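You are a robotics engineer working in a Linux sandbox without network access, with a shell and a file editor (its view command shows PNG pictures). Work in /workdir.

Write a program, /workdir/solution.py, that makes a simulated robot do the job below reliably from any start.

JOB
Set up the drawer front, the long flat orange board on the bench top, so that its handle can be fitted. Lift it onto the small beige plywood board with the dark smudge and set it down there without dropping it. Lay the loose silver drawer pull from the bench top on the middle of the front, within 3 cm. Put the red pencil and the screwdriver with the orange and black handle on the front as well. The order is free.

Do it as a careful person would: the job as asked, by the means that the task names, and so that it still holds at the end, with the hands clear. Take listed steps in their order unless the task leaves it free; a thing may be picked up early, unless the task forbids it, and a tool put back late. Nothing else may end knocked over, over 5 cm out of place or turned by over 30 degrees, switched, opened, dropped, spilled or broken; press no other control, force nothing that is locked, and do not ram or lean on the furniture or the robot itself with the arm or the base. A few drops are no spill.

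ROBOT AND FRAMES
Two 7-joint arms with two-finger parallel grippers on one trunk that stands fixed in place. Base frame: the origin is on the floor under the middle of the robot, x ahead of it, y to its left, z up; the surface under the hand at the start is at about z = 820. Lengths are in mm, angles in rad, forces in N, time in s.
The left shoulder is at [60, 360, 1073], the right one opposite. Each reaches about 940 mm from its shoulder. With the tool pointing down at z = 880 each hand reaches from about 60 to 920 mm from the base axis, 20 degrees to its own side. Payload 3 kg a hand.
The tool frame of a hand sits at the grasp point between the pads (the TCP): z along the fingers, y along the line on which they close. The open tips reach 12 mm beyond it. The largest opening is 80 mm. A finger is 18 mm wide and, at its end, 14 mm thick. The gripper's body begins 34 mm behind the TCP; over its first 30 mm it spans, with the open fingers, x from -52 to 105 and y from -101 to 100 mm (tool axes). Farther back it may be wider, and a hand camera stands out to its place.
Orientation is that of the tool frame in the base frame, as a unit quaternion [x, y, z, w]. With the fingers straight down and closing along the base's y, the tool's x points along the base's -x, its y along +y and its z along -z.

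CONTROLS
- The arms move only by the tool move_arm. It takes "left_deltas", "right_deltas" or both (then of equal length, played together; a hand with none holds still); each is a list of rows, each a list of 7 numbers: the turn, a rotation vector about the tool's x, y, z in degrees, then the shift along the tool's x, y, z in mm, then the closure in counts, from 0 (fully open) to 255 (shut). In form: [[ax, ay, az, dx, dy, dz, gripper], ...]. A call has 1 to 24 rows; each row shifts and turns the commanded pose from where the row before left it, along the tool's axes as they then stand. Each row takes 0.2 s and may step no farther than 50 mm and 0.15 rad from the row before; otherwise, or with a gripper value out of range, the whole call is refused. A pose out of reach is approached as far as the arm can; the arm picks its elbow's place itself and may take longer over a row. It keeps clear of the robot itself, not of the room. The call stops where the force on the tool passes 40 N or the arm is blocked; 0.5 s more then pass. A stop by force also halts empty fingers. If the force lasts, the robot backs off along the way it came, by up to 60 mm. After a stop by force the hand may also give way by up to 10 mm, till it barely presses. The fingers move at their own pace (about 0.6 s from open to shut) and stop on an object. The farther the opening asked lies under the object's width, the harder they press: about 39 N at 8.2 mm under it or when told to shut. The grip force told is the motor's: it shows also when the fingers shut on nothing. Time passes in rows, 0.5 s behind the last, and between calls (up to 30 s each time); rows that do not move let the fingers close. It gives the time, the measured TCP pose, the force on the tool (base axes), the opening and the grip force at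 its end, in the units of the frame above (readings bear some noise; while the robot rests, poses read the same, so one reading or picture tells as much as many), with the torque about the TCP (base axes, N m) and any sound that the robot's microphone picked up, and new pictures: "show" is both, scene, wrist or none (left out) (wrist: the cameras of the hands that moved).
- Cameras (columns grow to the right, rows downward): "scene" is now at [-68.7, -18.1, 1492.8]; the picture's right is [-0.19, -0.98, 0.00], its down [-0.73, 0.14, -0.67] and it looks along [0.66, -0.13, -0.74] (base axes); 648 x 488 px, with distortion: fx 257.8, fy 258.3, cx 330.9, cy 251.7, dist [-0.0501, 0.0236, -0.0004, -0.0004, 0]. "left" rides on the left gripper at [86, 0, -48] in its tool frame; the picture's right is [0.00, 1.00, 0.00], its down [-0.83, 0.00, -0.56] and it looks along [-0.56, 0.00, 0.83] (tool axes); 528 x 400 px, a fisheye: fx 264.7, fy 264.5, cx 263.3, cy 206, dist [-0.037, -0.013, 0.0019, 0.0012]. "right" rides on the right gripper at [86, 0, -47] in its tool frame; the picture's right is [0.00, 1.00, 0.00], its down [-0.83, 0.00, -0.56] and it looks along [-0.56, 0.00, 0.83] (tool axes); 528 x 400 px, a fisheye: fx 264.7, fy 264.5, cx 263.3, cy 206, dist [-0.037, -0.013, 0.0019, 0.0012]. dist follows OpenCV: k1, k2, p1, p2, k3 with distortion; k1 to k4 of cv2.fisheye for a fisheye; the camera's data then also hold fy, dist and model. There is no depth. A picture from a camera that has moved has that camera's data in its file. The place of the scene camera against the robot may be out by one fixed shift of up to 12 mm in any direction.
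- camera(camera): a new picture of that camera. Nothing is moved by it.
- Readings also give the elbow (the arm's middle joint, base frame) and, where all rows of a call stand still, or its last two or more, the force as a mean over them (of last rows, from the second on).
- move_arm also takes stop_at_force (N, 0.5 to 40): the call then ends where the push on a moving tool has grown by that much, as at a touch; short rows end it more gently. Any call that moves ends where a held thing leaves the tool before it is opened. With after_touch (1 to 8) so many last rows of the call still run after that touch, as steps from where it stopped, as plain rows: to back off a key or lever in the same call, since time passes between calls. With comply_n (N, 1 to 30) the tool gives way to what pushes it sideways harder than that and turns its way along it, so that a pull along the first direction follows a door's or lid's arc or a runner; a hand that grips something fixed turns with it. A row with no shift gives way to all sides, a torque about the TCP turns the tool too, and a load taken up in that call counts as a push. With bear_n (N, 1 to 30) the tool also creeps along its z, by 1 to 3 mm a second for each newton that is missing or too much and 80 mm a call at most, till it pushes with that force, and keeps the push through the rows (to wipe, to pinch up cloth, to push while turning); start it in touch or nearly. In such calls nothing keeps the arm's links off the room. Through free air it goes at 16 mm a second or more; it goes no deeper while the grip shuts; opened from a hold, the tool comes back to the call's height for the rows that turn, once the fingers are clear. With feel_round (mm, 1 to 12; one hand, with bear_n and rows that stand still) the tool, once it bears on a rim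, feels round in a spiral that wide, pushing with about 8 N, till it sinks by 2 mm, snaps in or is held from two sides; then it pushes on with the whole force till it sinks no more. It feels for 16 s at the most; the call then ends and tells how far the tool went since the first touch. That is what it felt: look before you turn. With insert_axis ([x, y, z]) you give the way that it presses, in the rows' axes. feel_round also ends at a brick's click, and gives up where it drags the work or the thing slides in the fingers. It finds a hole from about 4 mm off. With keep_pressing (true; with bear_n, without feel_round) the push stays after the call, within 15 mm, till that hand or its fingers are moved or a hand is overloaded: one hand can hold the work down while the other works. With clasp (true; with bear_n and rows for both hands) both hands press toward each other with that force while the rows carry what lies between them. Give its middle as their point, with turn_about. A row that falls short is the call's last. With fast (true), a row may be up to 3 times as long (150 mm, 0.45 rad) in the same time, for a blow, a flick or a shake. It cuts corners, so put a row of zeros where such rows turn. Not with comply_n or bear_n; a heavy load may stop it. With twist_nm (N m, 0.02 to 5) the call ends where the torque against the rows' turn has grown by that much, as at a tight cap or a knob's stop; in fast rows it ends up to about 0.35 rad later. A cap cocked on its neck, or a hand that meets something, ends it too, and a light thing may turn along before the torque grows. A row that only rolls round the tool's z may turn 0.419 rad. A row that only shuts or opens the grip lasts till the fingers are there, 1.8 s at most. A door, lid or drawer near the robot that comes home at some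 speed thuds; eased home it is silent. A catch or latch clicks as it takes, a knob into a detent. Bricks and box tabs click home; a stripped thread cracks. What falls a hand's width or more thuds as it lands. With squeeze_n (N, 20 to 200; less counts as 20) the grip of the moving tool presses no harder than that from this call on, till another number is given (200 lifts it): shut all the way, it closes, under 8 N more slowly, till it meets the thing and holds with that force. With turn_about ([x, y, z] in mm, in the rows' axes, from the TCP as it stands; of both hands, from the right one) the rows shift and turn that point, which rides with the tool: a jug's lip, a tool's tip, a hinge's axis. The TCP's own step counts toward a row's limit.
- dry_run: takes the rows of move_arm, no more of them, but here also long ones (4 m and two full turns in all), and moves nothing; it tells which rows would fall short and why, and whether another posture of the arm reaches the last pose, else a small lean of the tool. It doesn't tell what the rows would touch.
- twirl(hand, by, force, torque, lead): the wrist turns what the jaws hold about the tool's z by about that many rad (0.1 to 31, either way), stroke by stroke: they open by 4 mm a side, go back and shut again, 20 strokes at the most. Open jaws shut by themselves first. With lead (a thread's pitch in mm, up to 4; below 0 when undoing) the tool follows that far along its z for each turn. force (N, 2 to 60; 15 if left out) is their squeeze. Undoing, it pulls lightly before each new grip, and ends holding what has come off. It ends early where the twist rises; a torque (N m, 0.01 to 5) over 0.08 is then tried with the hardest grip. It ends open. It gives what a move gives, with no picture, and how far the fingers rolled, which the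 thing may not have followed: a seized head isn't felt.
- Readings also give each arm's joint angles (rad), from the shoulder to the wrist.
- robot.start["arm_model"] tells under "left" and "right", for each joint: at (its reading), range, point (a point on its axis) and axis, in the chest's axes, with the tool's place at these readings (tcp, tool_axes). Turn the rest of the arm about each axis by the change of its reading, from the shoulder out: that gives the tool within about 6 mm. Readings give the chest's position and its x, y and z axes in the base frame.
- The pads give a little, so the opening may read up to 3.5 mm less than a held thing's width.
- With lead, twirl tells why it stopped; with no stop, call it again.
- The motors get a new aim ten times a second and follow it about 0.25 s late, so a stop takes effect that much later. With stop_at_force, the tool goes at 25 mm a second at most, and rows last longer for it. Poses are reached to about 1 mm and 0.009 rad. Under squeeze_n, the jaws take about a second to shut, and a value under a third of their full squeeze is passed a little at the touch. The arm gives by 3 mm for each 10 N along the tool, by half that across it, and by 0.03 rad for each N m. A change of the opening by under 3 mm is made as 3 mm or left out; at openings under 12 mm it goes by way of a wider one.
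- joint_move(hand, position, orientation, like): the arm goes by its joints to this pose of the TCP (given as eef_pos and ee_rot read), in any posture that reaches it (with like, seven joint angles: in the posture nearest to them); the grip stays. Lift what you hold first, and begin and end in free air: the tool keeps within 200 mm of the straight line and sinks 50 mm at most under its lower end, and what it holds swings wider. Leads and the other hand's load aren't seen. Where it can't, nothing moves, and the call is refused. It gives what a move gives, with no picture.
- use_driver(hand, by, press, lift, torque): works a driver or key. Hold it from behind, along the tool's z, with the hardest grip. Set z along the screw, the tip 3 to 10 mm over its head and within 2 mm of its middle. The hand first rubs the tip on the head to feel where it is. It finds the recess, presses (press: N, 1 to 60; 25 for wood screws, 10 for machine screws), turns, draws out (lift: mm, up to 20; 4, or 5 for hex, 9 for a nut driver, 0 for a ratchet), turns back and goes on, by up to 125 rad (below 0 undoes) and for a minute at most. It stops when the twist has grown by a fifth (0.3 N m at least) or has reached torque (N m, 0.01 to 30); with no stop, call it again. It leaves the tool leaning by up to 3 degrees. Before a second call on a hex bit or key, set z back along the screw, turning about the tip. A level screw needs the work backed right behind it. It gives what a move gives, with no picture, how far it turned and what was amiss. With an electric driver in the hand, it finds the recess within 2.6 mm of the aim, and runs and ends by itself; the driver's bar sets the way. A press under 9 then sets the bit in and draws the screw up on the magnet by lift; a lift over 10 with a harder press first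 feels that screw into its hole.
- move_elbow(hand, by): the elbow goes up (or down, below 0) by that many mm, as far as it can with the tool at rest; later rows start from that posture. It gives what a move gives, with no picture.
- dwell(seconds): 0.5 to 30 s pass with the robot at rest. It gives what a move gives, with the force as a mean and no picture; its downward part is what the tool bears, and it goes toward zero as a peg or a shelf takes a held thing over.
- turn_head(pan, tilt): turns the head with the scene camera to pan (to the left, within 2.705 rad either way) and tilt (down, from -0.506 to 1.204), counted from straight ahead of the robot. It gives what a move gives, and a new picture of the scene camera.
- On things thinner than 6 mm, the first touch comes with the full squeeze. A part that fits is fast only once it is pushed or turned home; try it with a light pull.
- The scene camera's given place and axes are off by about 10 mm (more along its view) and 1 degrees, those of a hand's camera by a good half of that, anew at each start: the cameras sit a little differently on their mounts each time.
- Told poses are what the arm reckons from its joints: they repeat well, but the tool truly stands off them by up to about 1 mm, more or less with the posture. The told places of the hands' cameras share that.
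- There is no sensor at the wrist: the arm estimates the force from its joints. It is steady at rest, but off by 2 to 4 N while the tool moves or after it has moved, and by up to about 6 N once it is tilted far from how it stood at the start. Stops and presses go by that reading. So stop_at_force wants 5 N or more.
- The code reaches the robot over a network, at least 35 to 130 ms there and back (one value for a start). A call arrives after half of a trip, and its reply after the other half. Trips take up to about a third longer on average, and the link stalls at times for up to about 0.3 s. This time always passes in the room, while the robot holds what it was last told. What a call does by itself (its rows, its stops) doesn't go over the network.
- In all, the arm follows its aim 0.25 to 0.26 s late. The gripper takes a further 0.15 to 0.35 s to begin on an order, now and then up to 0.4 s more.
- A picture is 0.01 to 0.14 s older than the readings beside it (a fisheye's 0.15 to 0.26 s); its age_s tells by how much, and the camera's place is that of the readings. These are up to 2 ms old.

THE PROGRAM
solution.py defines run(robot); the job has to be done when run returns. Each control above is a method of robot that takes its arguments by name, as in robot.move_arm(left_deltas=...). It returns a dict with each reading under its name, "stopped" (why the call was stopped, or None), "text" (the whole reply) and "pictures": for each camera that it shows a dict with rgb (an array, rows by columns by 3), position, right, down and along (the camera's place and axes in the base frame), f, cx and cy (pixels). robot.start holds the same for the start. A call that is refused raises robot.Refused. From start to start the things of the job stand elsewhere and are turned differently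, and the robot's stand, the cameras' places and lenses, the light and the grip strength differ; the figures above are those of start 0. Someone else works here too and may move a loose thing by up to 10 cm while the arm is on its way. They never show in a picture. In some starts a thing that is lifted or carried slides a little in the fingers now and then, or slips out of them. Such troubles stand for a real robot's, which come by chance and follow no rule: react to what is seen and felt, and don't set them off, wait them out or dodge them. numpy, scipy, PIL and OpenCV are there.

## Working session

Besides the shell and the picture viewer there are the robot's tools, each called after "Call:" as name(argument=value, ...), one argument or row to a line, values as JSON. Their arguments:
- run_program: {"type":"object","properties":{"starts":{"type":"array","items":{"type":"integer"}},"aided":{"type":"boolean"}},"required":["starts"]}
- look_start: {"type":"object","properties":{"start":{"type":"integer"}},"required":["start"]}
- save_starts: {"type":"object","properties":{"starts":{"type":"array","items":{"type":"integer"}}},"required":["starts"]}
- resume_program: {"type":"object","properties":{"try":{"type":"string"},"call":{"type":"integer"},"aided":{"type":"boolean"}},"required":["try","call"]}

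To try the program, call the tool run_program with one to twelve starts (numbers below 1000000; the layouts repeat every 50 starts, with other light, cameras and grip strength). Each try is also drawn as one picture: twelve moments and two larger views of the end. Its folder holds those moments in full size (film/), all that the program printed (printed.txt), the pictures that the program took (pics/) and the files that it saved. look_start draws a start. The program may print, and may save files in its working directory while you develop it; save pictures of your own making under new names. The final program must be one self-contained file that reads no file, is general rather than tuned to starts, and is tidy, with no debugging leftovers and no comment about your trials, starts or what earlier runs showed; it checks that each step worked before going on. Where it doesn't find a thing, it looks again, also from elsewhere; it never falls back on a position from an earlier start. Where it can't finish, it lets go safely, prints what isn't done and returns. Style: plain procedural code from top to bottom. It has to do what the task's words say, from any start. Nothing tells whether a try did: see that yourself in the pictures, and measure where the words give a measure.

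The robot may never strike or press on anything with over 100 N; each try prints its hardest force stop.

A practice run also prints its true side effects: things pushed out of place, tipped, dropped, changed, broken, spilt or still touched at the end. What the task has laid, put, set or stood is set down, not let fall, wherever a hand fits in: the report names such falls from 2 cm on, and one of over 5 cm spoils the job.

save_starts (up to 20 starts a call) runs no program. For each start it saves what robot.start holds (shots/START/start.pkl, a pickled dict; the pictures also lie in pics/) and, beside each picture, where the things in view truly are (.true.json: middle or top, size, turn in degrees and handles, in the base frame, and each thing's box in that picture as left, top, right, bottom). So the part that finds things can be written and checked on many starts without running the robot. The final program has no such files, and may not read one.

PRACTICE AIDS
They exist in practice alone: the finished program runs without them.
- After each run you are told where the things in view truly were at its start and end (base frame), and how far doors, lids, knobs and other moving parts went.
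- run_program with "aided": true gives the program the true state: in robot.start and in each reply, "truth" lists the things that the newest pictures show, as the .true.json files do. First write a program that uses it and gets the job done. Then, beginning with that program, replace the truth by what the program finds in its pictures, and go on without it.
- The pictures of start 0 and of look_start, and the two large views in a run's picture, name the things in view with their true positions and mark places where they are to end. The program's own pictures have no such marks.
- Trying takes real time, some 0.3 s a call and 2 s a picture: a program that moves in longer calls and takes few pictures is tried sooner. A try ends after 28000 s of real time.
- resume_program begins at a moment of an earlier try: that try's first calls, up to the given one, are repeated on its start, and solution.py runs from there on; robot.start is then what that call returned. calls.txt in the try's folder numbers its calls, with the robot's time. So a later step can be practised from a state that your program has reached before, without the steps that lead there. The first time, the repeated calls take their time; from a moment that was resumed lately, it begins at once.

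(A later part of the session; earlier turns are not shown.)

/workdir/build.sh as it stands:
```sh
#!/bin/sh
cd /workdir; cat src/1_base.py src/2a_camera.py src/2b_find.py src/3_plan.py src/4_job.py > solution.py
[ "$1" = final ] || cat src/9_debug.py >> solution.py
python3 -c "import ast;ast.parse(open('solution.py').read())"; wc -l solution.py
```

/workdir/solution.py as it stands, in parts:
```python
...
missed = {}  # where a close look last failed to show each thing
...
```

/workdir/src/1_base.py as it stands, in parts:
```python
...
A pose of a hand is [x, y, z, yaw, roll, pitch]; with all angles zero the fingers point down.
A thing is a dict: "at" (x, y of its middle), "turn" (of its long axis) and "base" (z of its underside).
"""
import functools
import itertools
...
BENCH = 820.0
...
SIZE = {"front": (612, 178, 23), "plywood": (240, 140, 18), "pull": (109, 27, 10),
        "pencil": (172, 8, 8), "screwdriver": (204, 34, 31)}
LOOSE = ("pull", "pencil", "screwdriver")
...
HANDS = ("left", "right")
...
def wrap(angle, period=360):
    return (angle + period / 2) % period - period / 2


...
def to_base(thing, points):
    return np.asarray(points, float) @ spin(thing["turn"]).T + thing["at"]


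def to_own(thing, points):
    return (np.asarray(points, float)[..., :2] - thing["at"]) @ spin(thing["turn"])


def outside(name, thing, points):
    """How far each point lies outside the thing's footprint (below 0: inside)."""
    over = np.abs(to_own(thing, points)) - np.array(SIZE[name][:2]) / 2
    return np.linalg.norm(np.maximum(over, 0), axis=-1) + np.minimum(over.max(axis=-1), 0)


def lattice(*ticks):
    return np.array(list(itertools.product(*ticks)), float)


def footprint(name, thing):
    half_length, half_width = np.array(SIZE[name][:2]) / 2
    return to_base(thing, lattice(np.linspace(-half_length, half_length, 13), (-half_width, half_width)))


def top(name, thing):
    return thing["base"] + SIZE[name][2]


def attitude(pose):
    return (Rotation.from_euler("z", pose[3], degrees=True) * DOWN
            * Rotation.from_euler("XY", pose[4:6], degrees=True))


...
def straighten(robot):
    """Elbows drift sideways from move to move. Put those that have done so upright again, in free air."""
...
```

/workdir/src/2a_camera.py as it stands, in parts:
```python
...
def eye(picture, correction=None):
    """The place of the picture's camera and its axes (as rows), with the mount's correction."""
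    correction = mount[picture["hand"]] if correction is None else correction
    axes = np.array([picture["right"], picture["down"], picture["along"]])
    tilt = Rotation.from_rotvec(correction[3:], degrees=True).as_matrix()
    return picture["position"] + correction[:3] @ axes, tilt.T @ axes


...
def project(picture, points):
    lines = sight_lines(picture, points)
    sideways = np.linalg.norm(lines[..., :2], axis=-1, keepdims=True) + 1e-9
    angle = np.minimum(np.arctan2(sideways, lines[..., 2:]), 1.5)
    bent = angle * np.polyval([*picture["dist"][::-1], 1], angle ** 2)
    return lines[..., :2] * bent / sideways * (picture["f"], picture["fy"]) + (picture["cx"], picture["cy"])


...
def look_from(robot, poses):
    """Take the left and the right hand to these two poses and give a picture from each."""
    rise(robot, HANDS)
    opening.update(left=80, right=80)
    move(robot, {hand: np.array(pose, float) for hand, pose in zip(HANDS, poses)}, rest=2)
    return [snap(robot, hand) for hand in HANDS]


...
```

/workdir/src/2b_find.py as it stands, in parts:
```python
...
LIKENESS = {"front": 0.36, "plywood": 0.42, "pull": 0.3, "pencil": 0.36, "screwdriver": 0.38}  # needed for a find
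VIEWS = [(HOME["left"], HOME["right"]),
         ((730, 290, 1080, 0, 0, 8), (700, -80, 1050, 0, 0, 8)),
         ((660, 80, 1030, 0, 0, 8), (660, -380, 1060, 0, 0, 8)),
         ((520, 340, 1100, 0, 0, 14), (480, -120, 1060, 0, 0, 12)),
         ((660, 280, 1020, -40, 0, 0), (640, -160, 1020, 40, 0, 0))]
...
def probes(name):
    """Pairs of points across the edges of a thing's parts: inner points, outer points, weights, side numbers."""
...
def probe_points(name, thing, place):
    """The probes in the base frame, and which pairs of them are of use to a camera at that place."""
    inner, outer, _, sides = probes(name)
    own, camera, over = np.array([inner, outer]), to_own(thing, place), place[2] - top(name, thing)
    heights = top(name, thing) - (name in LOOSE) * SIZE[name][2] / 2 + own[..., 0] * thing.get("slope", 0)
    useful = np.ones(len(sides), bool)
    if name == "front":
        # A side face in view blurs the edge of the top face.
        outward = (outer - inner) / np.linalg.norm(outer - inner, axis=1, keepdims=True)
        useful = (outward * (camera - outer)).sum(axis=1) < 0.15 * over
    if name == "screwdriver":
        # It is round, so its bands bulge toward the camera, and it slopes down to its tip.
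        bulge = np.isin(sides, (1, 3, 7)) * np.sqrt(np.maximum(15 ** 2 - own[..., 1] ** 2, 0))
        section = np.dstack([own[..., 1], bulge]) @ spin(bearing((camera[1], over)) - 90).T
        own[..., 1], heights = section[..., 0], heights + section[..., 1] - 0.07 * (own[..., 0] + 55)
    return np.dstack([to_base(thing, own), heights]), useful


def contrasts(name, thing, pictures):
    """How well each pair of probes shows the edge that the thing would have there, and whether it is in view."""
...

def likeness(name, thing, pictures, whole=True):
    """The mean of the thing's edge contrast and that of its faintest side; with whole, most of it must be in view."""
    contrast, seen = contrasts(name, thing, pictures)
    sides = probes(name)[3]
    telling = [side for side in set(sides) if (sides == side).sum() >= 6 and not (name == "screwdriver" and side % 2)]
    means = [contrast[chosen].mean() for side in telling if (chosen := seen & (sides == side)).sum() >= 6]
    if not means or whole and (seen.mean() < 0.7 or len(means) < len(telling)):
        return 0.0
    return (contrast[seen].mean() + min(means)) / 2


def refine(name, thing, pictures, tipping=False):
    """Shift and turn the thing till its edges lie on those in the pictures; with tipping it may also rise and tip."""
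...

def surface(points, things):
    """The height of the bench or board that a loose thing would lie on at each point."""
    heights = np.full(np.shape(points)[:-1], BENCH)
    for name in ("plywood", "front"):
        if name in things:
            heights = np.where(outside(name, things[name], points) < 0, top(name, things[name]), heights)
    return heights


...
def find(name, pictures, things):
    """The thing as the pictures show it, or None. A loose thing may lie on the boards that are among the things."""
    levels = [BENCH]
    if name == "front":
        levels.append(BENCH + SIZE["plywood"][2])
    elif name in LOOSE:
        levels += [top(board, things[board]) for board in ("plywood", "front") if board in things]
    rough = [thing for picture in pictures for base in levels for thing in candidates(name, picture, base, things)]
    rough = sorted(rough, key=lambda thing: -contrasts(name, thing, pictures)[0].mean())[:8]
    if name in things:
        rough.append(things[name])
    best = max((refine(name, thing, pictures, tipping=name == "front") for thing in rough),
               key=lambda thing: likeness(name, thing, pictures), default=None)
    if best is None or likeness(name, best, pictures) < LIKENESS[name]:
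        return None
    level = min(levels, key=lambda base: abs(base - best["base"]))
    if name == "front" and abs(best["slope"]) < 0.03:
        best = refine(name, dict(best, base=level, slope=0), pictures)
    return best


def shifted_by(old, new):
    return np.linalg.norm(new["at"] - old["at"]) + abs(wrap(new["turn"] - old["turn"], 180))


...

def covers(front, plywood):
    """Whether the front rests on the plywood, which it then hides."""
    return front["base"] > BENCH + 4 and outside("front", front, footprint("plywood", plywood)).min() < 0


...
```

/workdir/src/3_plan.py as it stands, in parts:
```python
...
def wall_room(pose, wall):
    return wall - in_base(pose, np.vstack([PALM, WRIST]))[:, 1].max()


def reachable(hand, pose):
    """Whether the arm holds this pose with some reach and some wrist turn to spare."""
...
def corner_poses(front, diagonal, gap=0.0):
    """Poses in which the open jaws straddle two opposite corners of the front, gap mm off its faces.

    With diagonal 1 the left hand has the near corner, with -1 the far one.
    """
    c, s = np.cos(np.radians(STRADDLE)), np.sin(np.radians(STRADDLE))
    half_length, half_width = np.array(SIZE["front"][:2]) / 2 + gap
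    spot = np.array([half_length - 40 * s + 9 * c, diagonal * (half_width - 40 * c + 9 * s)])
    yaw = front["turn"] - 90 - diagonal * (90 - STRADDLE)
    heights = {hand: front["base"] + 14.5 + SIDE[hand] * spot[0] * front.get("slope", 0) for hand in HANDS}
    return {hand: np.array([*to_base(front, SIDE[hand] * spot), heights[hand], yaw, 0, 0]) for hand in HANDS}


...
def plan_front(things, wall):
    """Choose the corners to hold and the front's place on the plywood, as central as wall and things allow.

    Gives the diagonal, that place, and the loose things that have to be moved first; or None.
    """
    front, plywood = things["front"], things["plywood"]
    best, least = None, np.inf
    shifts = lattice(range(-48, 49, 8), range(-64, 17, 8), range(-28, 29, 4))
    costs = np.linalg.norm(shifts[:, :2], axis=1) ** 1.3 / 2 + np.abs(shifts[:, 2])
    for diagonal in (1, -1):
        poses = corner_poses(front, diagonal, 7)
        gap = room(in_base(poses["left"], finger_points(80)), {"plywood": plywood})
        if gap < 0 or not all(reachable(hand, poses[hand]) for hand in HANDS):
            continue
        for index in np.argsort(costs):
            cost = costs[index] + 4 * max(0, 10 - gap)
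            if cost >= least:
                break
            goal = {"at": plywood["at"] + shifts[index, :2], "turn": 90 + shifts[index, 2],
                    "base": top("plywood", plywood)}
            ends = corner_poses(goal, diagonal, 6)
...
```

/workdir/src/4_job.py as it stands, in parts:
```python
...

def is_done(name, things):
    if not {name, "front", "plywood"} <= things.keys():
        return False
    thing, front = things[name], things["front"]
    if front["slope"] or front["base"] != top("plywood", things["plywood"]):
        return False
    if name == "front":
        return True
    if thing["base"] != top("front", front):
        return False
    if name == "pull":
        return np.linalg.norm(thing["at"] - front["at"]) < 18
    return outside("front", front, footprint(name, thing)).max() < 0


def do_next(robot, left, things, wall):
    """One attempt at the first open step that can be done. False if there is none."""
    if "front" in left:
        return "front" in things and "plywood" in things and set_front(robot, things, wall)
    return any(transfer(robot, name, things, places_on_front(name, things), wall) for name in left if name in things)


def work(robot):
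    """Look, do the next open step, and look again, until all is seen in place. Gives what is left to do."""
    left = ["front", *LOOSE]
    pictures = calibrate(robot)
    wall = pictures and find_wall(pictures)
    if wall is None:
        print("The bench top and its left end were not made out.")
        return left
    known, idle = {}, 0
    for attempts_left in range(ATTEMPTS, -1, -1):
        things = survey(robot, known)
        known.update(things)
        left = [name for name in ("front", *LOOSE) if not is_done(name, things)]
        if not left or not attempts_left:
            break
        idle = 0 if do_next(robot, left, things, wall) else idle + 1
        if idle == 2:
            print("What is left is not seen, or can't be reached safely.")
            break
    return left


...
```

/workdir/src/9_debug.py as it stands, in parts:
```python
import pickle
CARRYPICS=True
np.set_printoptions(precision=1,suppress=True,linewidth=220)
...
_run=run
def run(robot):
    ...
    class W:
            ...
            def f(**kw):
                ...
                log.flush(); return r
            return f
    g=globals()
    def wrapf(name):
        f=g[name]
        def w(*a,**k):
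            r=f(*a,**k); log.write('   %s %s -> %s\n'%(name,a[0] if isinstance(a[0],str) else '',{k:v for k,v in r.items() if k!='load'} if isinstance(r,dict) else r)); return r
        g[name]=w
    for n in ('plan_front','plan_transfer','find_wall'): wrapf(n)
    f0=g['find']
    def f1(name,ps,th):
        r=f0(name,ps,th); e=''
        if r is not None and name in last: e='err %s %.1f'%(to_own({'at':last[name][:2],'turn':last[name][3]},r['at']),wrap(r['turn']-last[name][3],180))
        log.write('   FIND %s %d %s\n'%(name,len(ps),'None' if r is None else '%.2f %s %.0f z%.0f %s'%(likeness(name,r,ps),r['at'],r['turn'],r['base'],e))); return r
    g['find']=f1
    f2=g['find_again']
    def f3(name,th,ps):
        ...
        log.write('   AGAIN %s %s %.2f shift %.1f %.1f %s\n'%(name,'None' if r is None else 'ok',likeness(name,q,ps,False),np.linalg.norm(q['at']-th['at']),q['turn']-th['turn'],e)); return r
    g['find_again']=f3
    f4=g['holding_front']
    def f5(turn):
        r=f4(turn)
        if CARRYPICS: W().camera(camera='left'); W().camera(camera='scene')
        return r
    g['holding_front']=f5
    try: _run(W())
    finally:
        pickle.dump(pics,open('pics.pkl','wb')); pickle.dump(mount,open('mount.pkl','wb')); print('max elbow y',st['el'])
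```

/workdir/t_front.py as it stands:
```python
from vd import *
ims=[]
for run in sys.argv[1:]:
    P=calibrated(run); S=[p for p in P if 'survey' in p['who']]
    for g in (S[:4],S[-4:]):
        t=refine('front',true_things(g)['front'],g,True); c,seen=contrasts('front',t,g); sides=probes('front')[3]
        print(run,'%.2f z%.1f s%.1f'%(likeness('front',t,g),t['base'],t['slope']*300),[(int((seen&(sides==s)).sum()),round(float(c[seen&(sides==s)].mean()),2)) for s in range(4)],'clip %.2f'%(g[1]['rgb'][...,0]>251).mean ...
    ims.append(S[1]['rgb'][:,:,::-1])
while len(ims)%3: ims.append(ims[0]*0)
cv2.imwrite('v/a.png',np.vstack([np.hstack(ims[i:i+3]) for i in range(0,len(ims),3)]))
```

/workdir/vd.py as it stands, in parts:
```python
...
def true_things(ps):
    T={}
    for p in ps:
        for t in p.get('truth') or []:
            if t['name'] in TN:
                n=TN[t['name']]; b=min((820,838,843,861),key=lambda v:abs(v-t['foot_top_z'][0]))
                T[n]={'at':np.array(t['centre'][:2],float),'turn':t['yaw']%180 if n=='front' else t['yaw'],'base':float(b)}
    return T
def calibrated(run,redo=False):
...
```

View /workdir/v/b.png

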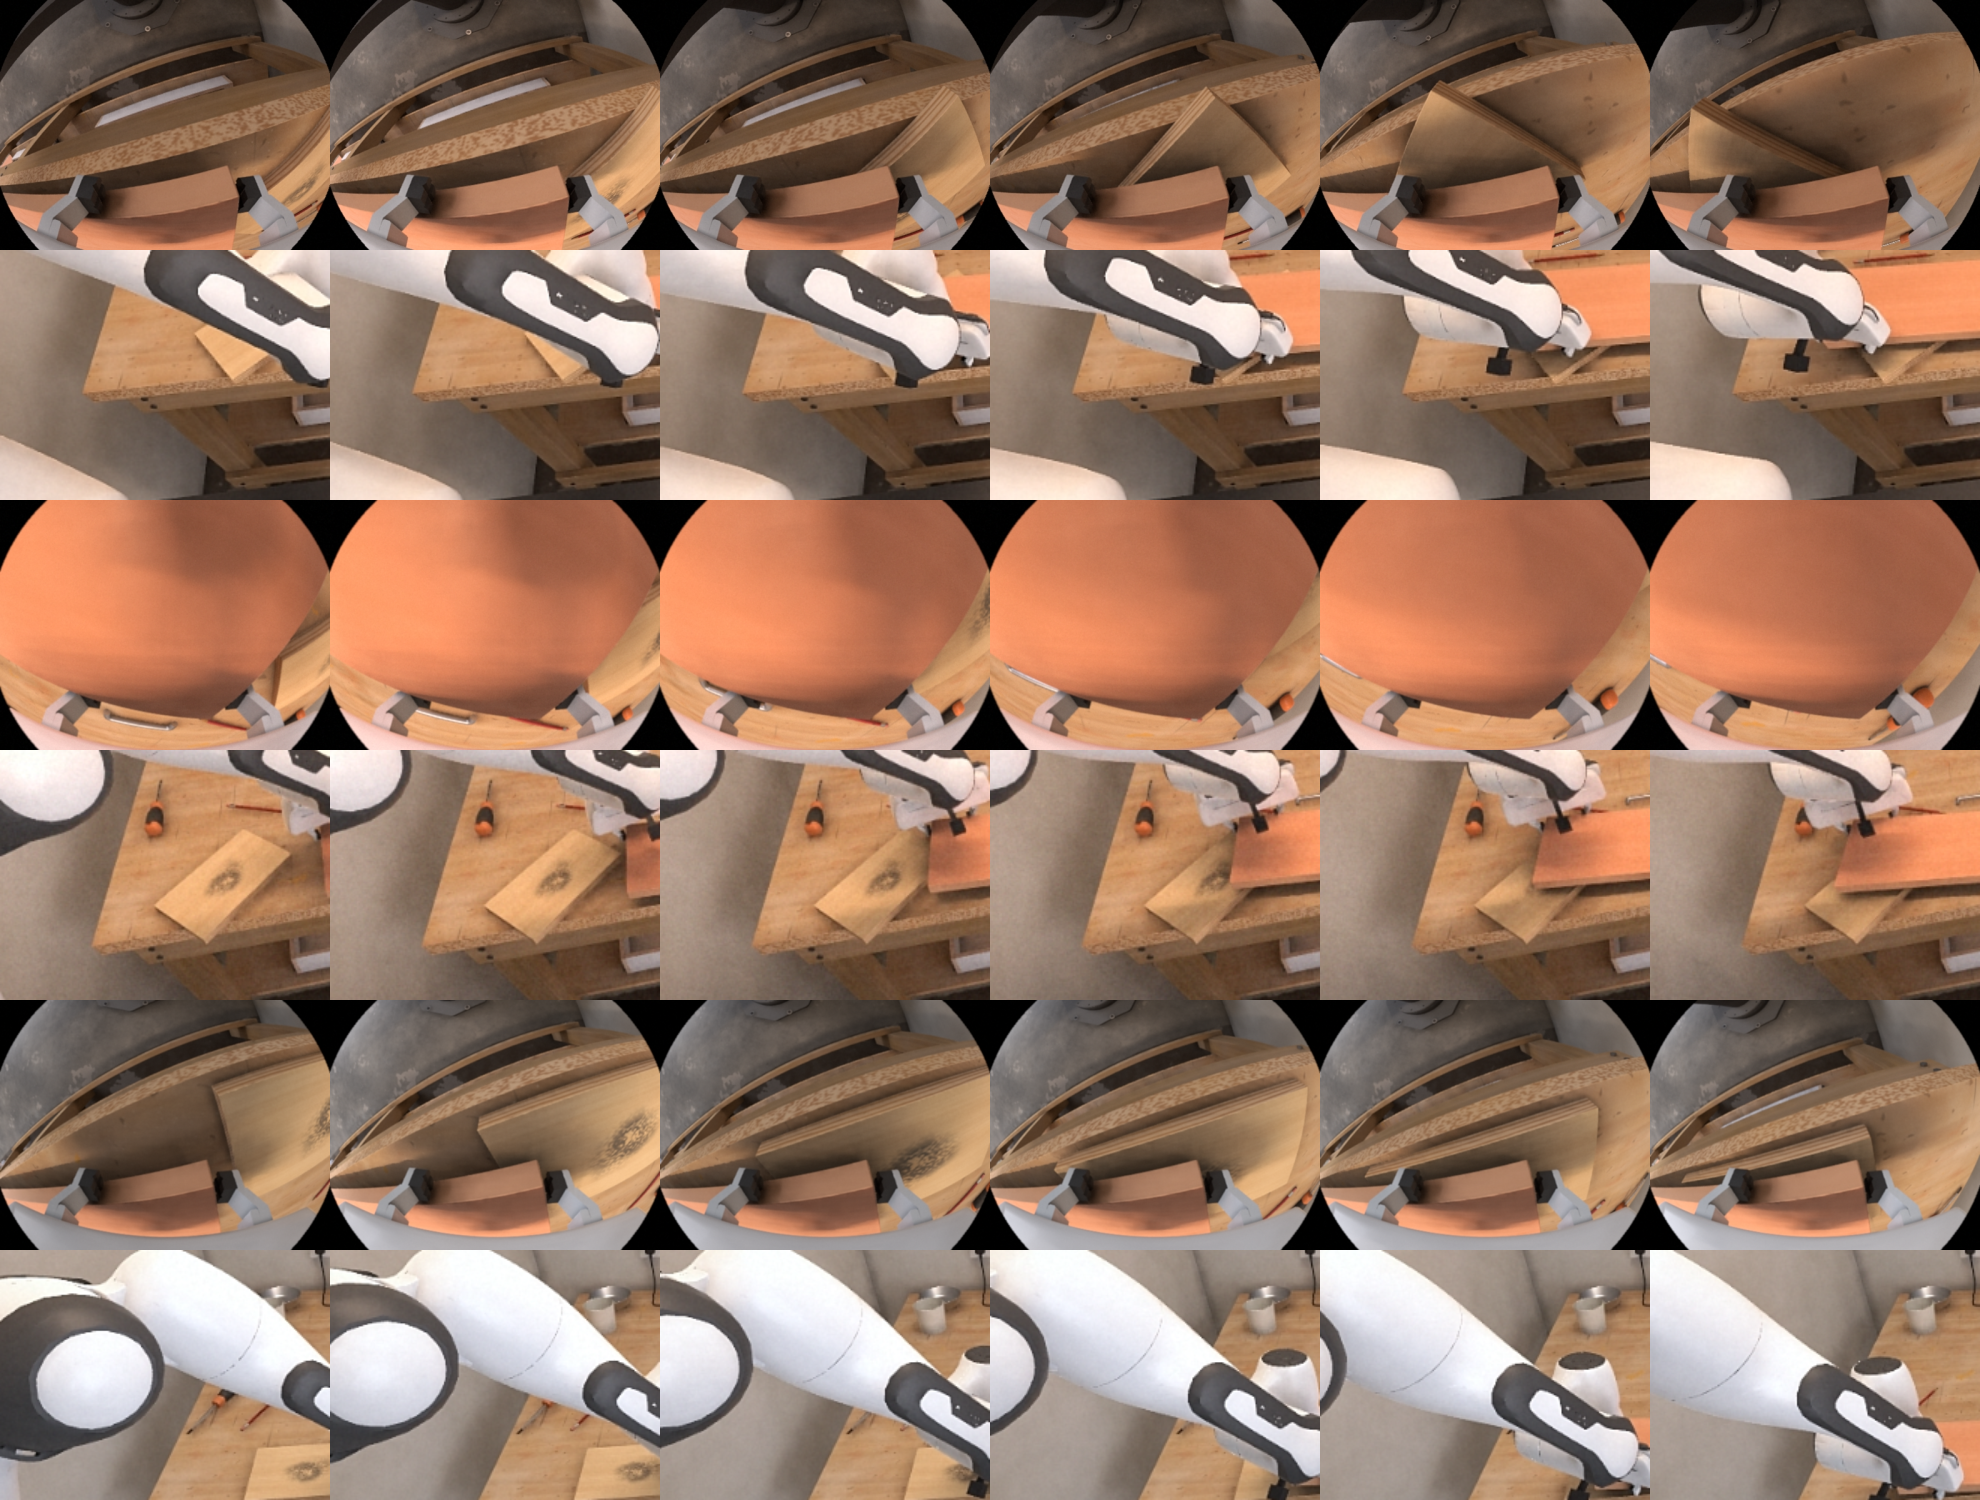

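View /workdir/v/a.png

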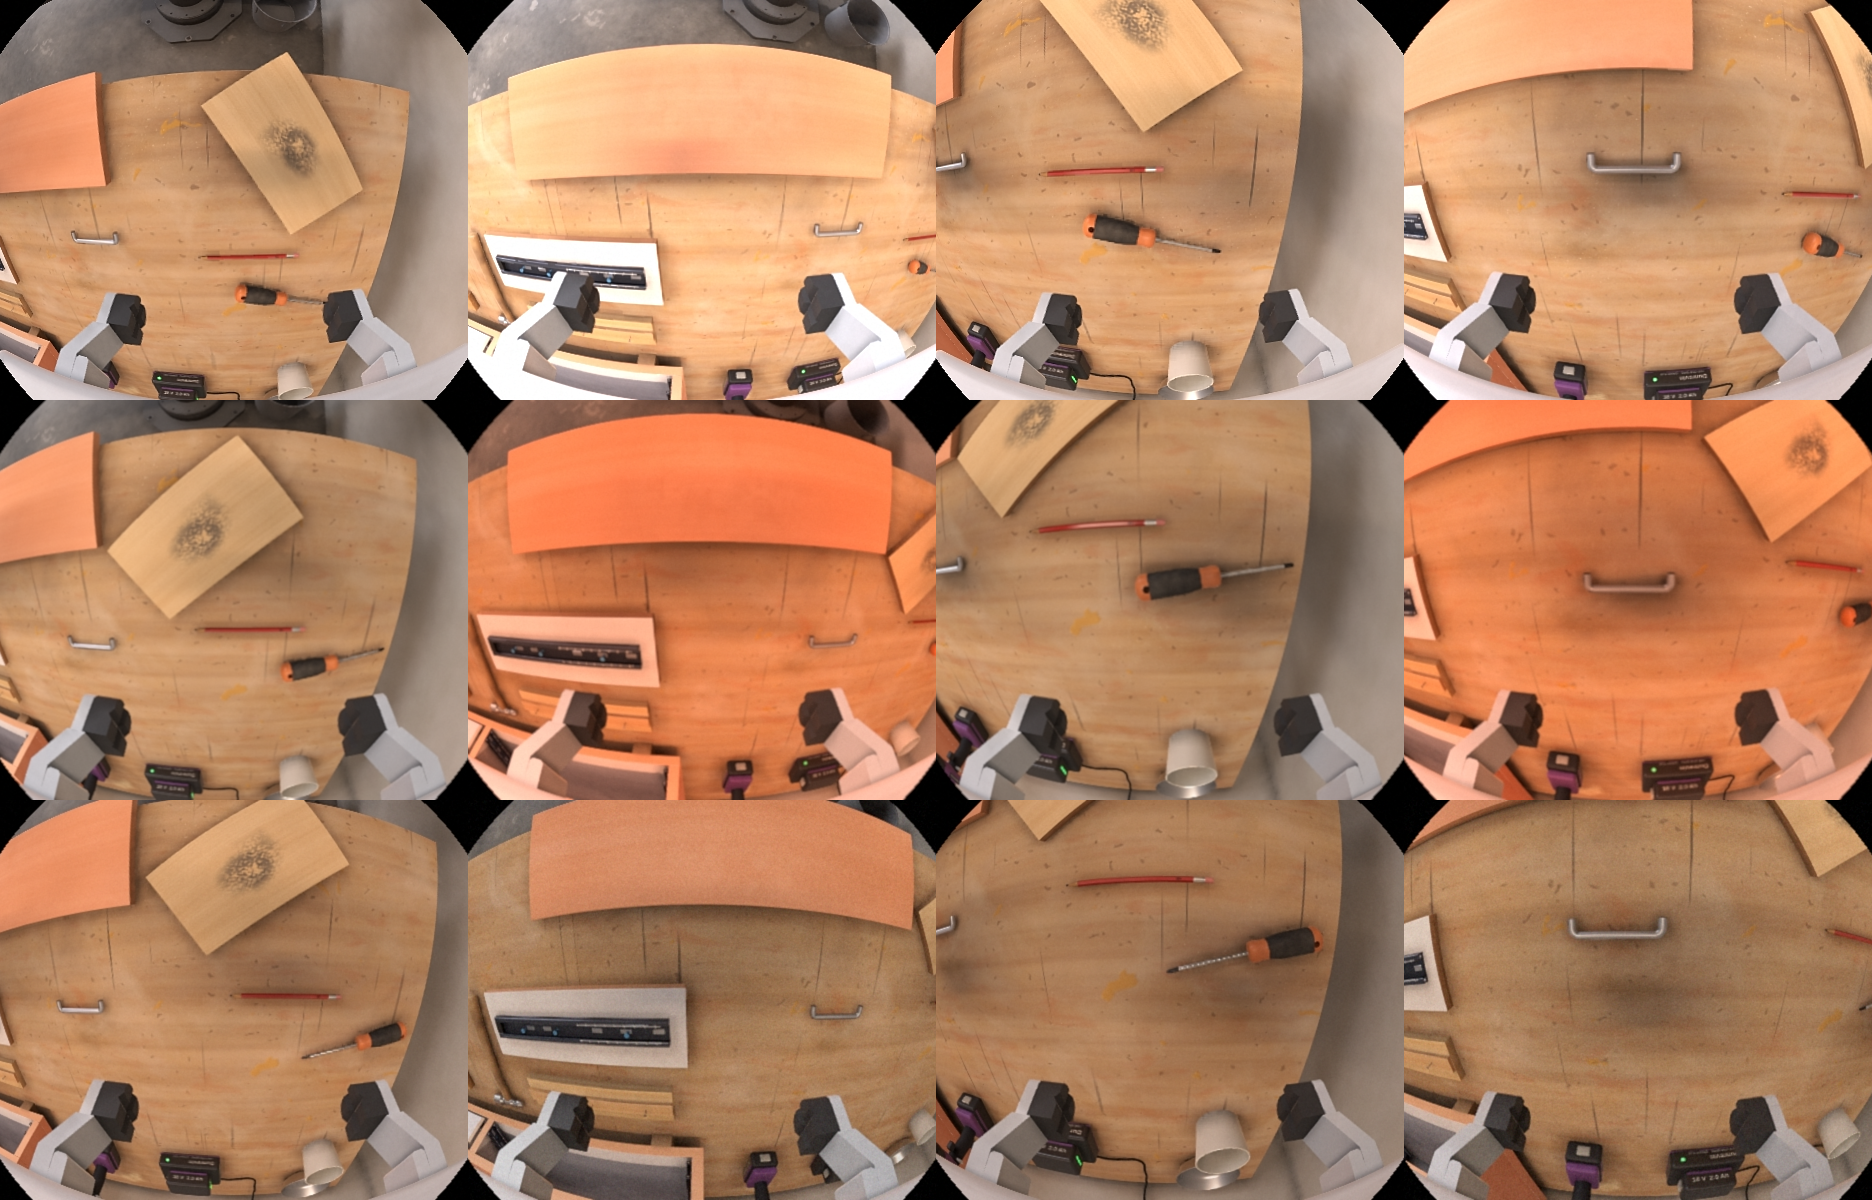

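```bash
cd /workdir && python3 t_front.py runs/019_start13 runs/017_start13 runs/015_start11; cat > t_cov.py <<'E'
from vd import *
from multiprocessing import Pool
def hide(picture,front):
    free=picture['free'].copy()
    ring=to_base(front,lattice(np.linspace(-310,310,21),np.linspace(-93,93,7)))
    for z in (front['base'],top('front',front)):
        px=project(picture,np.insert(ring,2,z,axis=1)).reshape(21,7,2)
        cv2.fillPoly(free,[np.int32(np.vstack([px[0],px[:,-1],px[-1,::-1],px[::-1,0]]))],0)
    return dict(picture,free=free)
def sc(t,g):
    c,seen=contrasts('plywood',t,g); sides=probes('plywood')[3]
    m=[c[k].mean() for s in range(4) if (k:=seen&(sides==s)).sum()>=6]
    return (min(m) if len(m)>1 else 0), int((seen&(sides<4)).sum()), len(m), float((c-.25)[seen&(sides<4)].sum())
def one(run):
    P=calibrated(run); S=[p for p in P if 'survey' in p['who']]
    g=S[-4:] if S[-4]['aim']['left'][0]<600 else (S[-8:] if S[-8]['aim']['left'][0]<600 else S[-6:])
    T=true_things(P); f=T['front']; ply=T['plywood']
    g=[hide(p,f) for p in g]; t0=time.process_time()
    k=sc(refine('plywood',ply,g),g)
    sh=lattice(range(-108,109,6),range(-108,109,6)); sh=sh[(np.linalg.norm(sh,axis=1)<112)&(np.linalg.norm(sh,axis=1)>30)]
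    R=[sc(dict(ply,at=ply['at']+s),g) for s in sh]
    i=max(range(len(R)),key=lambda i:R[i][0]*min(R[i][1],50))
    return '%s rel %4.0f true min %.2f n%3d s%d ev %5.1f | false %s min %.2f n%3d s%d ev %5.1f  t%.1f'%(run[5:],wrap(ply['turn']-f['turn'],180),*k,sh[i],*R[i],time.process_time()-t0)
if __name__=='__main__':
    with Pool(4) as p:
        for r in p.imap(one,sys.argv[1:]): print(r)
E
nproc; python3 t_cov.py runs/015_* runs/016_* runs/017_*
```

```text
runs/019_start13 0.46 z817.8 s2.2 [(244, 0.4), (70, 0.55), (244, 0.85), (70, 0.34)] clip 0.51
runs/019_start13 0.72 z840.8 s-3.2 [(244, 0.65), (70, 0.93), (244, 0.88), (70, 0.74)] clip 0.25
runs/017_start13 0.45 z818.1 s1.1 [(244, 0.38), (70, 0.56), (244, 0.86), (70, 0.32)] clip 0.50
runs/017_start13 0.73 z841.5 s-2.3 [(244, 0.66), (70, 0.94), (244, 0.9), (70, 0.79)] clip 0.26
runs/015_start11 0.50 z827.9 s-1.0 [(244, 0.5), (70, 0.39), (244, 0.89), (70, 0.38)] clip 0.22
runs/015_start11 0.59 z839.7 s-1.5 [(244, 0.6), (70, 0.8), (244, 0.57), (70, 0.58)] clip 0.20
2
015_start10 rel  -67 true min 0.80 n116 s4 ev  74.4 | false [-42.  -6.] min 0.15 n 76 s3 ev  -5.5  t0.7
015_start11 rel   39 true min 0.73 n 73 s4 ev  38.9 | false [-36. -30.] min 0.36 n 75 s2 ev  15.7  t0.8
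015_start12 rel  -20 true min 0.39 n 23 s2 ev   7.6 | false [-42. 102.] min 0.22 n 77 s2 ev  -0.0  t0.7
015_start14 rel   19 true min 0.00 n 14 s1 ev   6.4 | false [-18. 108.] min 0.05 n 26 s2 ev   1.6  t0.7
015_start4 rel  -42 true min 0.89 n 74 s4 ev  50.7 | false [-48.  -6.] min 0.28 n 49 s2 ev   6.3  t0.8
015_start5 rel  -90 true min 0.82 n152 s4 ev  90.8 | false [-54.   0.] min 0.21 n116 s3 ev  -2.5  t0.8
015_start6 rel    0 true min 0.00 n  0 s0 ev   0.0 | false [-72. -84.] min 0.11 n131 s3 ev -15.2  t0.7
015_start9 rel   79 true min 0.71 n146 s4 ev  90.1 | false [-108.   18.] min 0.30 n 88 s2 ev   6.0  t0.8
016_start15 rel  -32 true min 0.73 n 58 s4 ev  33.1 | false [-24. 108.] min 0.39 n 58 s2 ev  10.4  t0.8
016_start16 rel   78 true min 0.78 n136 s4 ev  85.1 | false [ 42. -12.] min 0.14 n112 s3 ev  -1.3  t0.8
016_start17 rel    0 true min 0.00 n  0 s0 ev   0.0 | false [-48. -24.] min 0.07 n106 s2 ev  -9.6  t0.7
016_start18 rel  -12 true min 0.00 n  0 s0 ev   0.0 | false [-90. -60.] min 0.44 n 99 s3 ev  24.7  t1.5
016_start19 rel   23 true min 0.44 n 36 s4 ev  19.0 | false [-36. -12.] min 0.52 n 43 s2 ev  12.4  t0.8
016_start20 rel  -10 true min 0.00 n  0 s0 ev   0.0 | false [-48.  36.] min 0.53 n 33 s2 ev   9.5  t0.8
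016_start21 rel  -85 true min 0.80 n149 s4 ev  97.0 | false [-30.  -6.] min 0.29 n 98 s3 ev   8.3  t0.8
016_start22 rel   -9 true min 0.00 n  0 s0 ev   0.0 | false [-36.  78.] min 0.32 n 46 s2 ev   3.4  t0.8
017_start1 rel  -20 true min 0.53 n 26 s2 ev  14.7 | false [-36.  66.] min 0.26 n 70 s2 ev   1.3  t0.8
017_start13 rel  -34 true min 0.64 n 63 s4 ev  36.3 | false [-54. -36.] min 0.37 n 72 s2 ev  13.7  t0.8
017_start23 rel    1 true min 0.00 n  0 s0 ev   0.0 | false [-42.  24.] min 0.13 n106 s2 ev -13.3  t0.8
017_start24 rel   78 true min 0.78 n139 s4 ev  78.6 | false [-18.  96.] min 0.07 n 97 s3 ev  -9.4  t0.8
017_start25 rel   40 true min 0.89 n116 s2 ev  74.8 | false [ 42. -60.] min 0.09 n170 s3 ev  20.0  t0.8
017_start26 rel    0 true min 0.00 n  0 s0 ev   0.0 | false [-48. -90.] min 0.17 n 75 s3 ev  -5.0  t0.7
017_start27 rel   63 true min 0.76 n104 s4 ev  65.0 | false [-54. -60.] min 0.60 n 42 s2 ev  20.9  t0.8
017_start28 rel   14 true min 0.00 n  5 s0 ev   0.1 | false [-48.  -6.] min 0.06 n 94 s2 ev  -0.9  t1.1
017_start29 rel   -2 true min 0.00 n  0 s0 ev   0.0 | false [-54. -36.] min 0.13 n114 s3 ev   2.0  t0.8
017_start3 rel  -10 true min 0.00 n  0 s0 ev   0.0 | false [-54. -84.] min 0.26 n110 s2 ev   1.7  t0.8
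017_start7 rel   26 true min 0.51 n 43 s4 ev  20.2 | false [-54. -30.] min 0.24 n 67 s2 ev   1.2  t0.8
```

```bash
cd /workdir && python3 - <<'E'
p='src/1_base.py'; s=open(p).read()
s=s.replace('''A thing is a dict: "at" (x, y of its middle), "turn" (of its long axis) and "base" (z of its underside).
''','''A thing is a dict: "at" (x, y of its middle), "turn" (of its long axis) and "base" (z of its underside).
The front may also have a "slope" (along and across it), and the plywood a "cover" (the front that lies on it).
''')
s=s.replace('''def attitude(pose):''','''def slope(thing):
    return np.array(thing.get("slope", (0.0, 0.0)))


def attitude(pose):''')
open(p,'w').write(s)

p='src/2b_find.py'; s=open(p).read()
s=s.replace('''+ own[..., 0] * thing.get("slope", 0)''','''+ own @ slope(thing)''')
s=s.replace('''    if name == "screwdriver":
        # It is round''','''    if "cover" in thing:
        for height in (0, SIZE["front"][2]):
            crossing = to_base(thing, own + (camera - own) * height / over)
            useful &= (outside("front", thing["cover"], crossing) > 5).all(axis=0)
    if name == "screwdriver":
        # It is round''')
old=s[s.index('def likeness('):s.index('def surface(')]
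new='''def side_contrasts(name, contrast, seen):
    """The mean contrast of each telling side of the thing; NaN for those that are out of view."""
    sides = probes(name)[3]
    telling = [side for side in set(sides) if (sides == side).sum() >= 6 and not (name == "screwdriver" and side % 2)]
    return np.array([contrast[chosen].mean() if (chosen := seen & (sides == side)).sum() >= 6 else np.nan
                     for side in sorted(telling)])


def likeness(name, thing, pictures, whole=True):
    """The mean of the thing's edge contrast and that of its faintest side; with whole, most of it must be in view."""
    contrast, seen = contrasts(name, thing, pictures)
    sides = side_contrasts(name, contrast, seen)
    if np.isnan(sides).all() or whole and (seen.mean() < 0.7 or np.isnan(sides).any()):
        return 0.0
    return (contrast[seen].mean() + np.nanmin(sides)) / 2


def refine(name, thing, pictures, tipping=False):
    """Shift and turn the thing till its edges lie on those in the pictures; with tipping it may also rise and tip."""
    def moved(by):
        changed = dict(thing, at=thing["at"] + by[:2], turn=thing["turn"] + by[2] * 115 / SIZE[name][0])
        if tipping:
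            changed.update(base=thing["base"] + by[3], slope=by[4:] / (300, 45))
        return changed

    by = np.zeros(6 if tipping else 3)
    for step in (3, 1.5):
        simplex = by + step * np.vstack([np.zeros(len(by)), np.eye(len(by))])
        by = optimize.minimize(lambda trial: -contrasts(name, moved(trial), pictures)[0].mean(), by,
                               method="Nelder-Mead", options={"initial_simplex": simplex, "xatol": 0.2, "fatol": 1}).x
    return moved(by)


'''
s=s.replace(old,new)
old=s[s.index('    if best is None or likeness(name, best, pictures) < LIKENESS[name]:'):s.index('def shifted_by')]
s=s.replace(old,'''    return best if best and likeness(name, best, pictures) >= LIKENESS[name] else None


''')
old=s[s.index('def covers('):]
new='''def overlap(front, plywood):
    """Points of the plywood's top that lie well under the front."""
    length, width = SIZE["plywood"][:2]
    points = to_base(plywood, lattice(np.linspace(-length, length, 25), np.linspace(-width, width, 15)) / 2)
    return points[outside("front", front, points) < -12]


def settle(front, plywood):
    """The front as it comes to rest at its place: on the bench, on the plywood, or leaning from one to the other."""
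    low, high = footprint("front", front), overlap(front, plywood)
    props = np.insert(to_own(front, np.vstack([low, high])), 0, 1, axis=1)
    heights = np.repeat([BENCH, top("plywood", plywood)], [len(low), len(high)])
    rest = optimize.linprog([1, 0, 0], -props, -heights, bounds=(None, None)).x.round(3)
    return dict(front, base=rest[0], slope=rest[1:])


def find_covered(plywood, front, pictures):
    """The plywood under the front: where it was last seen, unless edges that stick out show it elsewhere."""
    def evidence(place):
        contrast, seen = contrasts("plywood", place, pictures)
        sides = side_contrasts("plywood", contrast, seen)[:4]
        return seen.sum() * (np.nanmin(sides) - 0.42) if np.isfinite(sides).sum() >= 2 else 0

    plywood = dict(plywood, cover=front)
    shifts = lattice(range(-108, 109, 4), range(-108, 109, 4))
    best = max((dict(plywood, at=plywood["at"] + shift) for shift in shifts if np.hypot(*shift) < 110), key=evidence)
    return refine("plywood", best, pictures) if evidence(best) > max(evidence(plywood), 0) + 16 else plywood


def find_boards(pictures, known):
    """Both boards as the pictures show them, or neither."""
    front = find("front", pictures, known)
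    if front and "plywood" in known and len(overlap(front, known["plywood"])):
        plywood = find_covered(known["plywood"], front, pictures)
    else:
        plywood = front and find("plywood", pictures, {})
    if not plywood:
        return {}
    for _ in range(2):
        front = refine("front", settle(front, plywood), pictures)
    return {"front": front, "plywood": plywood}


def survey(robot, known):
    """Look from one pair of poses after another till all things are seen. Gives those that were."""
    straighten(robot)
    pictures, things = look_from(robot, VIEWS[0]), {}
    for poses in VIEWS[1:]:
        pictures += look_from(robot, poses)
        if "front" not in things:
            things.update(find_boards(pictures, known))
        for name in LOOSE:
            if things and name not in things and (seen := find(name, pictures, {**known, **things})):
                things[name] = seen
        if len(things) == len(SIZE):
            break
    straighten(robot)
    return things

'''
s=s.replace(old,new)
open(p,'w').write(s)

p='src/3_plan.py'; s=open(p).read()
s=s.replace('''SIDE[hand] * spot[0] * front.get("slope", 0)''','''SIDE[hand] * spot @ slope(front)''')
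s=s.replace("range(-64, 17, 8)","range(-88, 17, 8)")
s=s.replace('''        if gap < 0 or not all(reachable(hand, poses[hand]) for hand in HANDS):''','''        if gap < 0 or wall_room(poses["left"], wall) < 4 or not all(reachable(hand, poses[hand]) for hand in HANDS):''')
open(p,'w').write(s)

p='src/4_job.py'; s=open(p).read()
old=s[s.index('def is_done('):s.index('def do_next')]
new='''def steps_left(things, wall):
    """The names of the things that are not seen in their places."""
    if not things or things["front"]["base"] != top("plywood", things["plywood"]):
        return ["front", *LOOSE]
    front = things["front"]
    placed = [name for name in LOOSE if name in things and things[name]["base"] == top("front", front)
              and outside("front", front, footprint(name, things[name])).max() < 0
              and (name != "pull" or np.linalg.norm(things[name]["at"] - front["at"]) < 18)]
    if not placed and np.linalg.norm(front["at"] - things["plywood"]["at"]) > 40:
        plan = plan_front(things, wall)
        if plan and np.linalg.norm(plan[1]["at"] - front["at"]) > 25:
            return ["front", *LOOSE]
    return [name for name in LOOSE if name not in placed]


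'''
s=s.replace(old,new)
s=s.replace('''return "front" in things and "plywood" in things and set_front''','''return "front" in things and set_front''')
s=s.replace('''left = [name for name in ("front", *LOOSE) if not is_done(name, things)]''','''left = steps_left(things, wall)''')
open(p,'w').write(s)

p='src/9_debug.py'; s=open(p).read()
s=s.replace("CARRYPICS=True","CARRYPICS=False").replace("('plan_front','plan_transfer','find_wall')","('plan_front','plan_transfer','find_wall','find_boards','steps_left')")
open(p,'w').write(s)
E
./build.sh
cat > t_boards.py <<'E'
from vd import *
from multiprocessing import Pool
def groups(P):
    G=[]
    for p in P:
        if 'survey' in p['who']:
            if p['hand']=='left' and abs(p['aim']['left'][0]-570)<8: G.append([])
            if G: G[-1].append(p)
    return G
def one(run):
    P=calibrated(run); known={}; out=[]; G=groups(P)
    for g in (G[0],G[1],G[-1]):
        t0=time.process_time(); b=find_boards(g,known); known.update(b); T=true_things([p for p in P if p['n']<=g[-1]['n']])
        if not b: out.append('None(%d)'%len(g)); continue
        f=b['front']; out.append('L%.2f e%s z%.0f s%s ply%s t%.0f'%(likeness('front',f,g),f['at']-T['front']['at'],f['base'],'' if not f['slope'].any() else f['slope']*100,b['plywood']['at']-T['plywood']['at'],time.process_time()-t0))
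    return run[5:]+' '+' | '.join(out)
if __name__=='__main__':
    with Pool(2) as p:
        for r in p.imap(one,sys.argv[1:]): print(r,flush=True)
E
OMP_NUM_THREADS=1 python3 t_boards.py runs/015_* runs/016_* runs/017_* runs/019_start13
```

```text
1063 solution.py
015_start10 L0.57 e[2.7 1.7] z820 s ply[ 0.4 -0. ] t6 | L0.66 e[1.7 1.5] z838 s ply[ 0.4 -0. ] t8 | L0.66 e[1.1 1.6] z838 s ply[ 0.4 -0. ] t8
015_start11 L0.35 e[-3.6  1.7] z820 s ply[-0.1 -0.9] t5 | L0.57 e[ 1.1 -0.9] z838 s ply[-0.1 -0.9] t8 | L0.58 e[ 1.3 -0.9] z838 s ply[-0.1 -0.9] t8
015_start12 L0.51 e[1.  2.9] z820 s ply[-1.5 -1.2] t6 | L0.64 e[0.7 0.7] z838 s ply[-1.5 -1.2] t7 | L0.64 e[0.5 0.6] z838 s ply[-1.5 -1.2] t7
015_start14 L0.55 e[ 2.4 -0.5] z820 s ply[ 0.2 -1.6] t5 | L0.65 e[1.  0.5] z838 s ply[-0.8 -1.6] t7 | L0.67 e[0.4 0.2] z838 s ply[-0.8 -1.6] t7
015_start4 L0.55 e[1.3 0.5] z820 s ply[ 1.1 -1. ] t6 | L0.74 e[ 0.4 -1.1] z838 s ply[ 2.1 -1. ] t8 | L0.74 e[ 0.5 -0.7] z838 s ply[ 2.1 -1. ] t8
015_start5 L0.62 e[1.7 1.9] z820 s ply[-1.2 -0.1] t5 | L0.73 e[-0.2  0.9] z838 s ply[-1.2 -1.1] t7 | L0.72 e[0.1 0.8] z838 s ply[-1.2 -1.1] t8
015_start6 L0.59 e[2.  0.3] z820 s ply[-0.6 -0.1] t5 | L0.68 e[ 1.9 -0.2] z838 s ply[-0.6 -0.1] t8 | L0.67 e[1.8 0.1] z838 s ply[-0.6 -0.1] t7
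015_start9 L0.64 e[1.5 2. ] z820 s ply[-0.1 -0.6] t6 | L0.60 e[1.5 1.3] z838 s ply[-0.1 -1.6] t8 | L0.63 e[0.6 0.9] z838 s ply[-0.1 -1.6] t7
016_start15 L0.53 e[2. 1.] z820 s ply[ 0.1 -2. ] t5 | L0.61 e[ 1.2 -1.1] z838 s ply[ 0.1 -2. ] t7 | L0.59 e[ 1.2 -1.6] z838 s ply[ 0.1 -2. ] t7
016_start16 L0.56 e[2.1 0. ] z820 s ply[ 0.2 -0. ] t5 | L0.68 e[0.8 0.3] z838 s ply[ 0.2 -0. ] t7 | L0.68 e[0.7 0.7] z838 s ply[ 0.2 -0. ] t7
016_start17 L0.60 e[0.1 1.2] z820 s ply[ 1.  -0.1] t6 | L0.60 e[1.6 0.8] z838 s ply[ 1.  -0.1] t8 | L0.64 e[0.6 0.1] z838 s ply[ 1.  -0.1] t7
016_start18 L0.60 e[2.5 0.8] z820 s ply[-0.4 -0.9] t4 | L0.72 e[-1.9 -0.9] z838 s ply[-1.4 -0.9] t14 | L0.73 e[-1.8 -0.6] z838 s ply[-1.4 -0.9] t13
016_start19 L0.64 e[2.  1.6] z820 s ply[-0.3  1. ] t5 | L0.73 e[-0.9  1.7] z838 s ply[-0.3 -0. ] t8 | L0.73 e[-0.7  1.3] z838 s ply[-0.3 -0. ] t8
016_start20 L0.64 e[-1.3  0.4] z820 s ply[-0.1 -0.3] t5 | L0.73 e[-0.1 -0.2] z838 s ply[-0.1 -0.3] t7 | L0.75 e[-0.1 -0.4] z838 s ply[-0.1 -0.3] t7
016_start21 L0.66 e[1.  0.1] z820 s ply[ 0.1 -1.7] t6 | L0.69 e[ 1.4 -0.7] z838 s ply[ 0.1 -2.7] t7 | L0.70 e[ 1.1 -1. ] z838 s ply[ 0.1 -2.7] t8
016_start22 L0.54 e[0.4 1.3] z820 s ply[-0.2 -0.8] t5 | L0.61 e[ 0.4 -0.5] z838 s ply[-0.2 -1.8] t8 | L0.66 e[-0.  -0.1] z838 s ply[-0.2 -1.8] t8
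017_start1 L0.66 e[1.3 1.7] z820 s ply[-0.9  0.6] t5 | L0.70 e[1.1 1.2] z838 s ply[-0.9  0.6] t8 | L0.71 e[1.1 1.4] z838 s ply[-0.9  0.6] t7
017_start13 L0.46 e[1.6 2.4] z820 s ply[ 0.6 -0. ] t5 | L0.70 e[0.7 0.4] z838 s ply[-0.4  1. ] t7 | L0.71 e[ 0.6 -0.5] z838 s ply[-0.4 -0. ] t7
017_start23 L0.62 e[1.5 0.2] z820 s ply[0.5 1.3] t6 | L0.70 e[1.7 0.6] z838 s ply[-0.5  2.3] t8 | L0.71 e[1.7 0.7] z838 s ply[-0.5  2.3] t7
017_start24 L0.61 e[-0.5  1.2] z820 s ply[-1.5  0.1] t6 | L0.68 e[ 0.  -0.6] z838 s ply[-1.5  0.1] t8 | L0.67 e[0.2 0.5] z838 s ply[-1.5  0.1] t7
017_start25 L0.67 e[0.8 2.3] z820 s ply[0.7 0.5] t9 | L0.67 e[0.7 1. ] z838 s ply[ 0.8 -0.1] t7 | L0.64 e[0.7 5.2] z838 s ply[ 0.8 -0.1] t6
017_start26 L0.62 e[0.6 1.3] z820 s ply[1.5 0.5] t5 | L0.71 e[0.9 1.3] z838 s ply[1.5 0.5] t7 | L0.71 e[1.6 0.5] z838 s ply[1.5 0.5] t7
017_start27 L0.61 e[ 0.8 -0.4] z820 s ply[ 1.4 -0.5] t6 | L0.61 e[2.3 0. ] z838 s ply[ 1.4 -0.5] t7 | L0.63 e[ 2.8 -0.6] z838 s ply[ 1.4 -0.5] t7
017_start28 L0.58 e[2.2 1.4] z820 s ply[0.1 0.2] t6 | L0.73 e[-0.5  0.5] z838 s ply[-0.9  0.2] t7 | L0.73 e[-0.5  1.1] z838 s ply[-0.9  0.2] t20
017_start29 L0.66 e[0.8 1.9] z820 s ply[1.7 1. ] t5 | L0.66 e[1.3 2.3] z838 s ply[1.7 1. ] t8 | L0.67 e[1.3 1.1] z838 s ply[1.7 1. ] t7
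017_start3 L0.61 e[-0.6  2.5] z820 s ply[-0.5 -1. ] t5 | L0.69 e[ 0.2 -0.7] z838 s ply[-0.5 -1. ] t8 | L0.71 e[-0.8 -0.1] z838 s ply[-0.5 -1. ] t8
017_start7 L0.59 e[ 2.1 -1.1] z820 s ply[-0.3 -1.4] t5 | L0.62 e[ 0.6 -1.3] z838 s ply[-0.3 -1.4] t8 | L0.62 e[ 0.6 -1.6] z838 s ply[-0.3 -1.4] t7
019_start13 L0.46 e[2.8 2.3] z820 s ply[ 0.5 -0.3] t5 | L0.46 e[2.2 2.3] z820 s ply[1.3 0.2] t6 | L0.70 e[ 1.2 -0.9] z838 s ply[1.3 1.2] t7
```

```bash
cd /workdir && for s in 015_start5 016_start16 016_start17; do grep -m1 "TRUTH plywood" runs/$s/log.txt; done; python3 - <<'E'
p='src/9_debug.py'; s=open(p).read()
s=s.replace("CARRYPICS=False","CARRYPICS=False\nFAKE={}")
s=s.replace("    try: _run(W())","""    f6=g['find_boards']
    def f7(ps,known):
        r=f6(ps,known)
        if r and not st.get('carried'):
            for k,d in FAKE.items():
                if np.abs(r['plywood']['at']-k).max()<5: r['plywood']['at']=r['plywood']['at']+d; missed['plywood']=r['plywood']; print('fake',d)
        return r
    g['find_boards']=f7
    f8=g['carry_front']
    def f9(*a):
        st['carried']=1; return f8(*a)
    g['carry_front']=f9
    try: _run(W())""")
open(p,'w').write(s)
import re
def ply(r): return tuple(float(x) for x in re.search(r'TRUTH plywood \[(.*)\]',open(f'runs/{r}/log.txt').read())[1].split()[:2])
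F={ply('015_start6'):(85,0),ply('017_start7'):(-85,-10),ply('016_start17'):(55,30),ply('015_start5'):(0,-85),ply('017_start29'):(20,-85),ply('017_start26'):(82,20)}
open('v/fake.txt','w').write('FAKE=%r\n'%F)
E
./build.sh; cat v/fake.txt >> solution.py; tail -1 solution.py
```

```text
   TRUTH plywood [591. 170. 829.   3.   0.]
   TRUTH plywood [482. 111. 829. -12.   0.]
   TRUTH plywood [532. 124. 829. -89.   0.]
1076 solution.py
FAKE={(530.0, 150.0): (85, 0), (498.0, 246.0): (-85, -10), (532.0, 124.0): (55, 30), (591.0, 170.0): (0, -85), (478.0, 219.0): (20, -85), (480.0, 150.0): (82, 20)}
```

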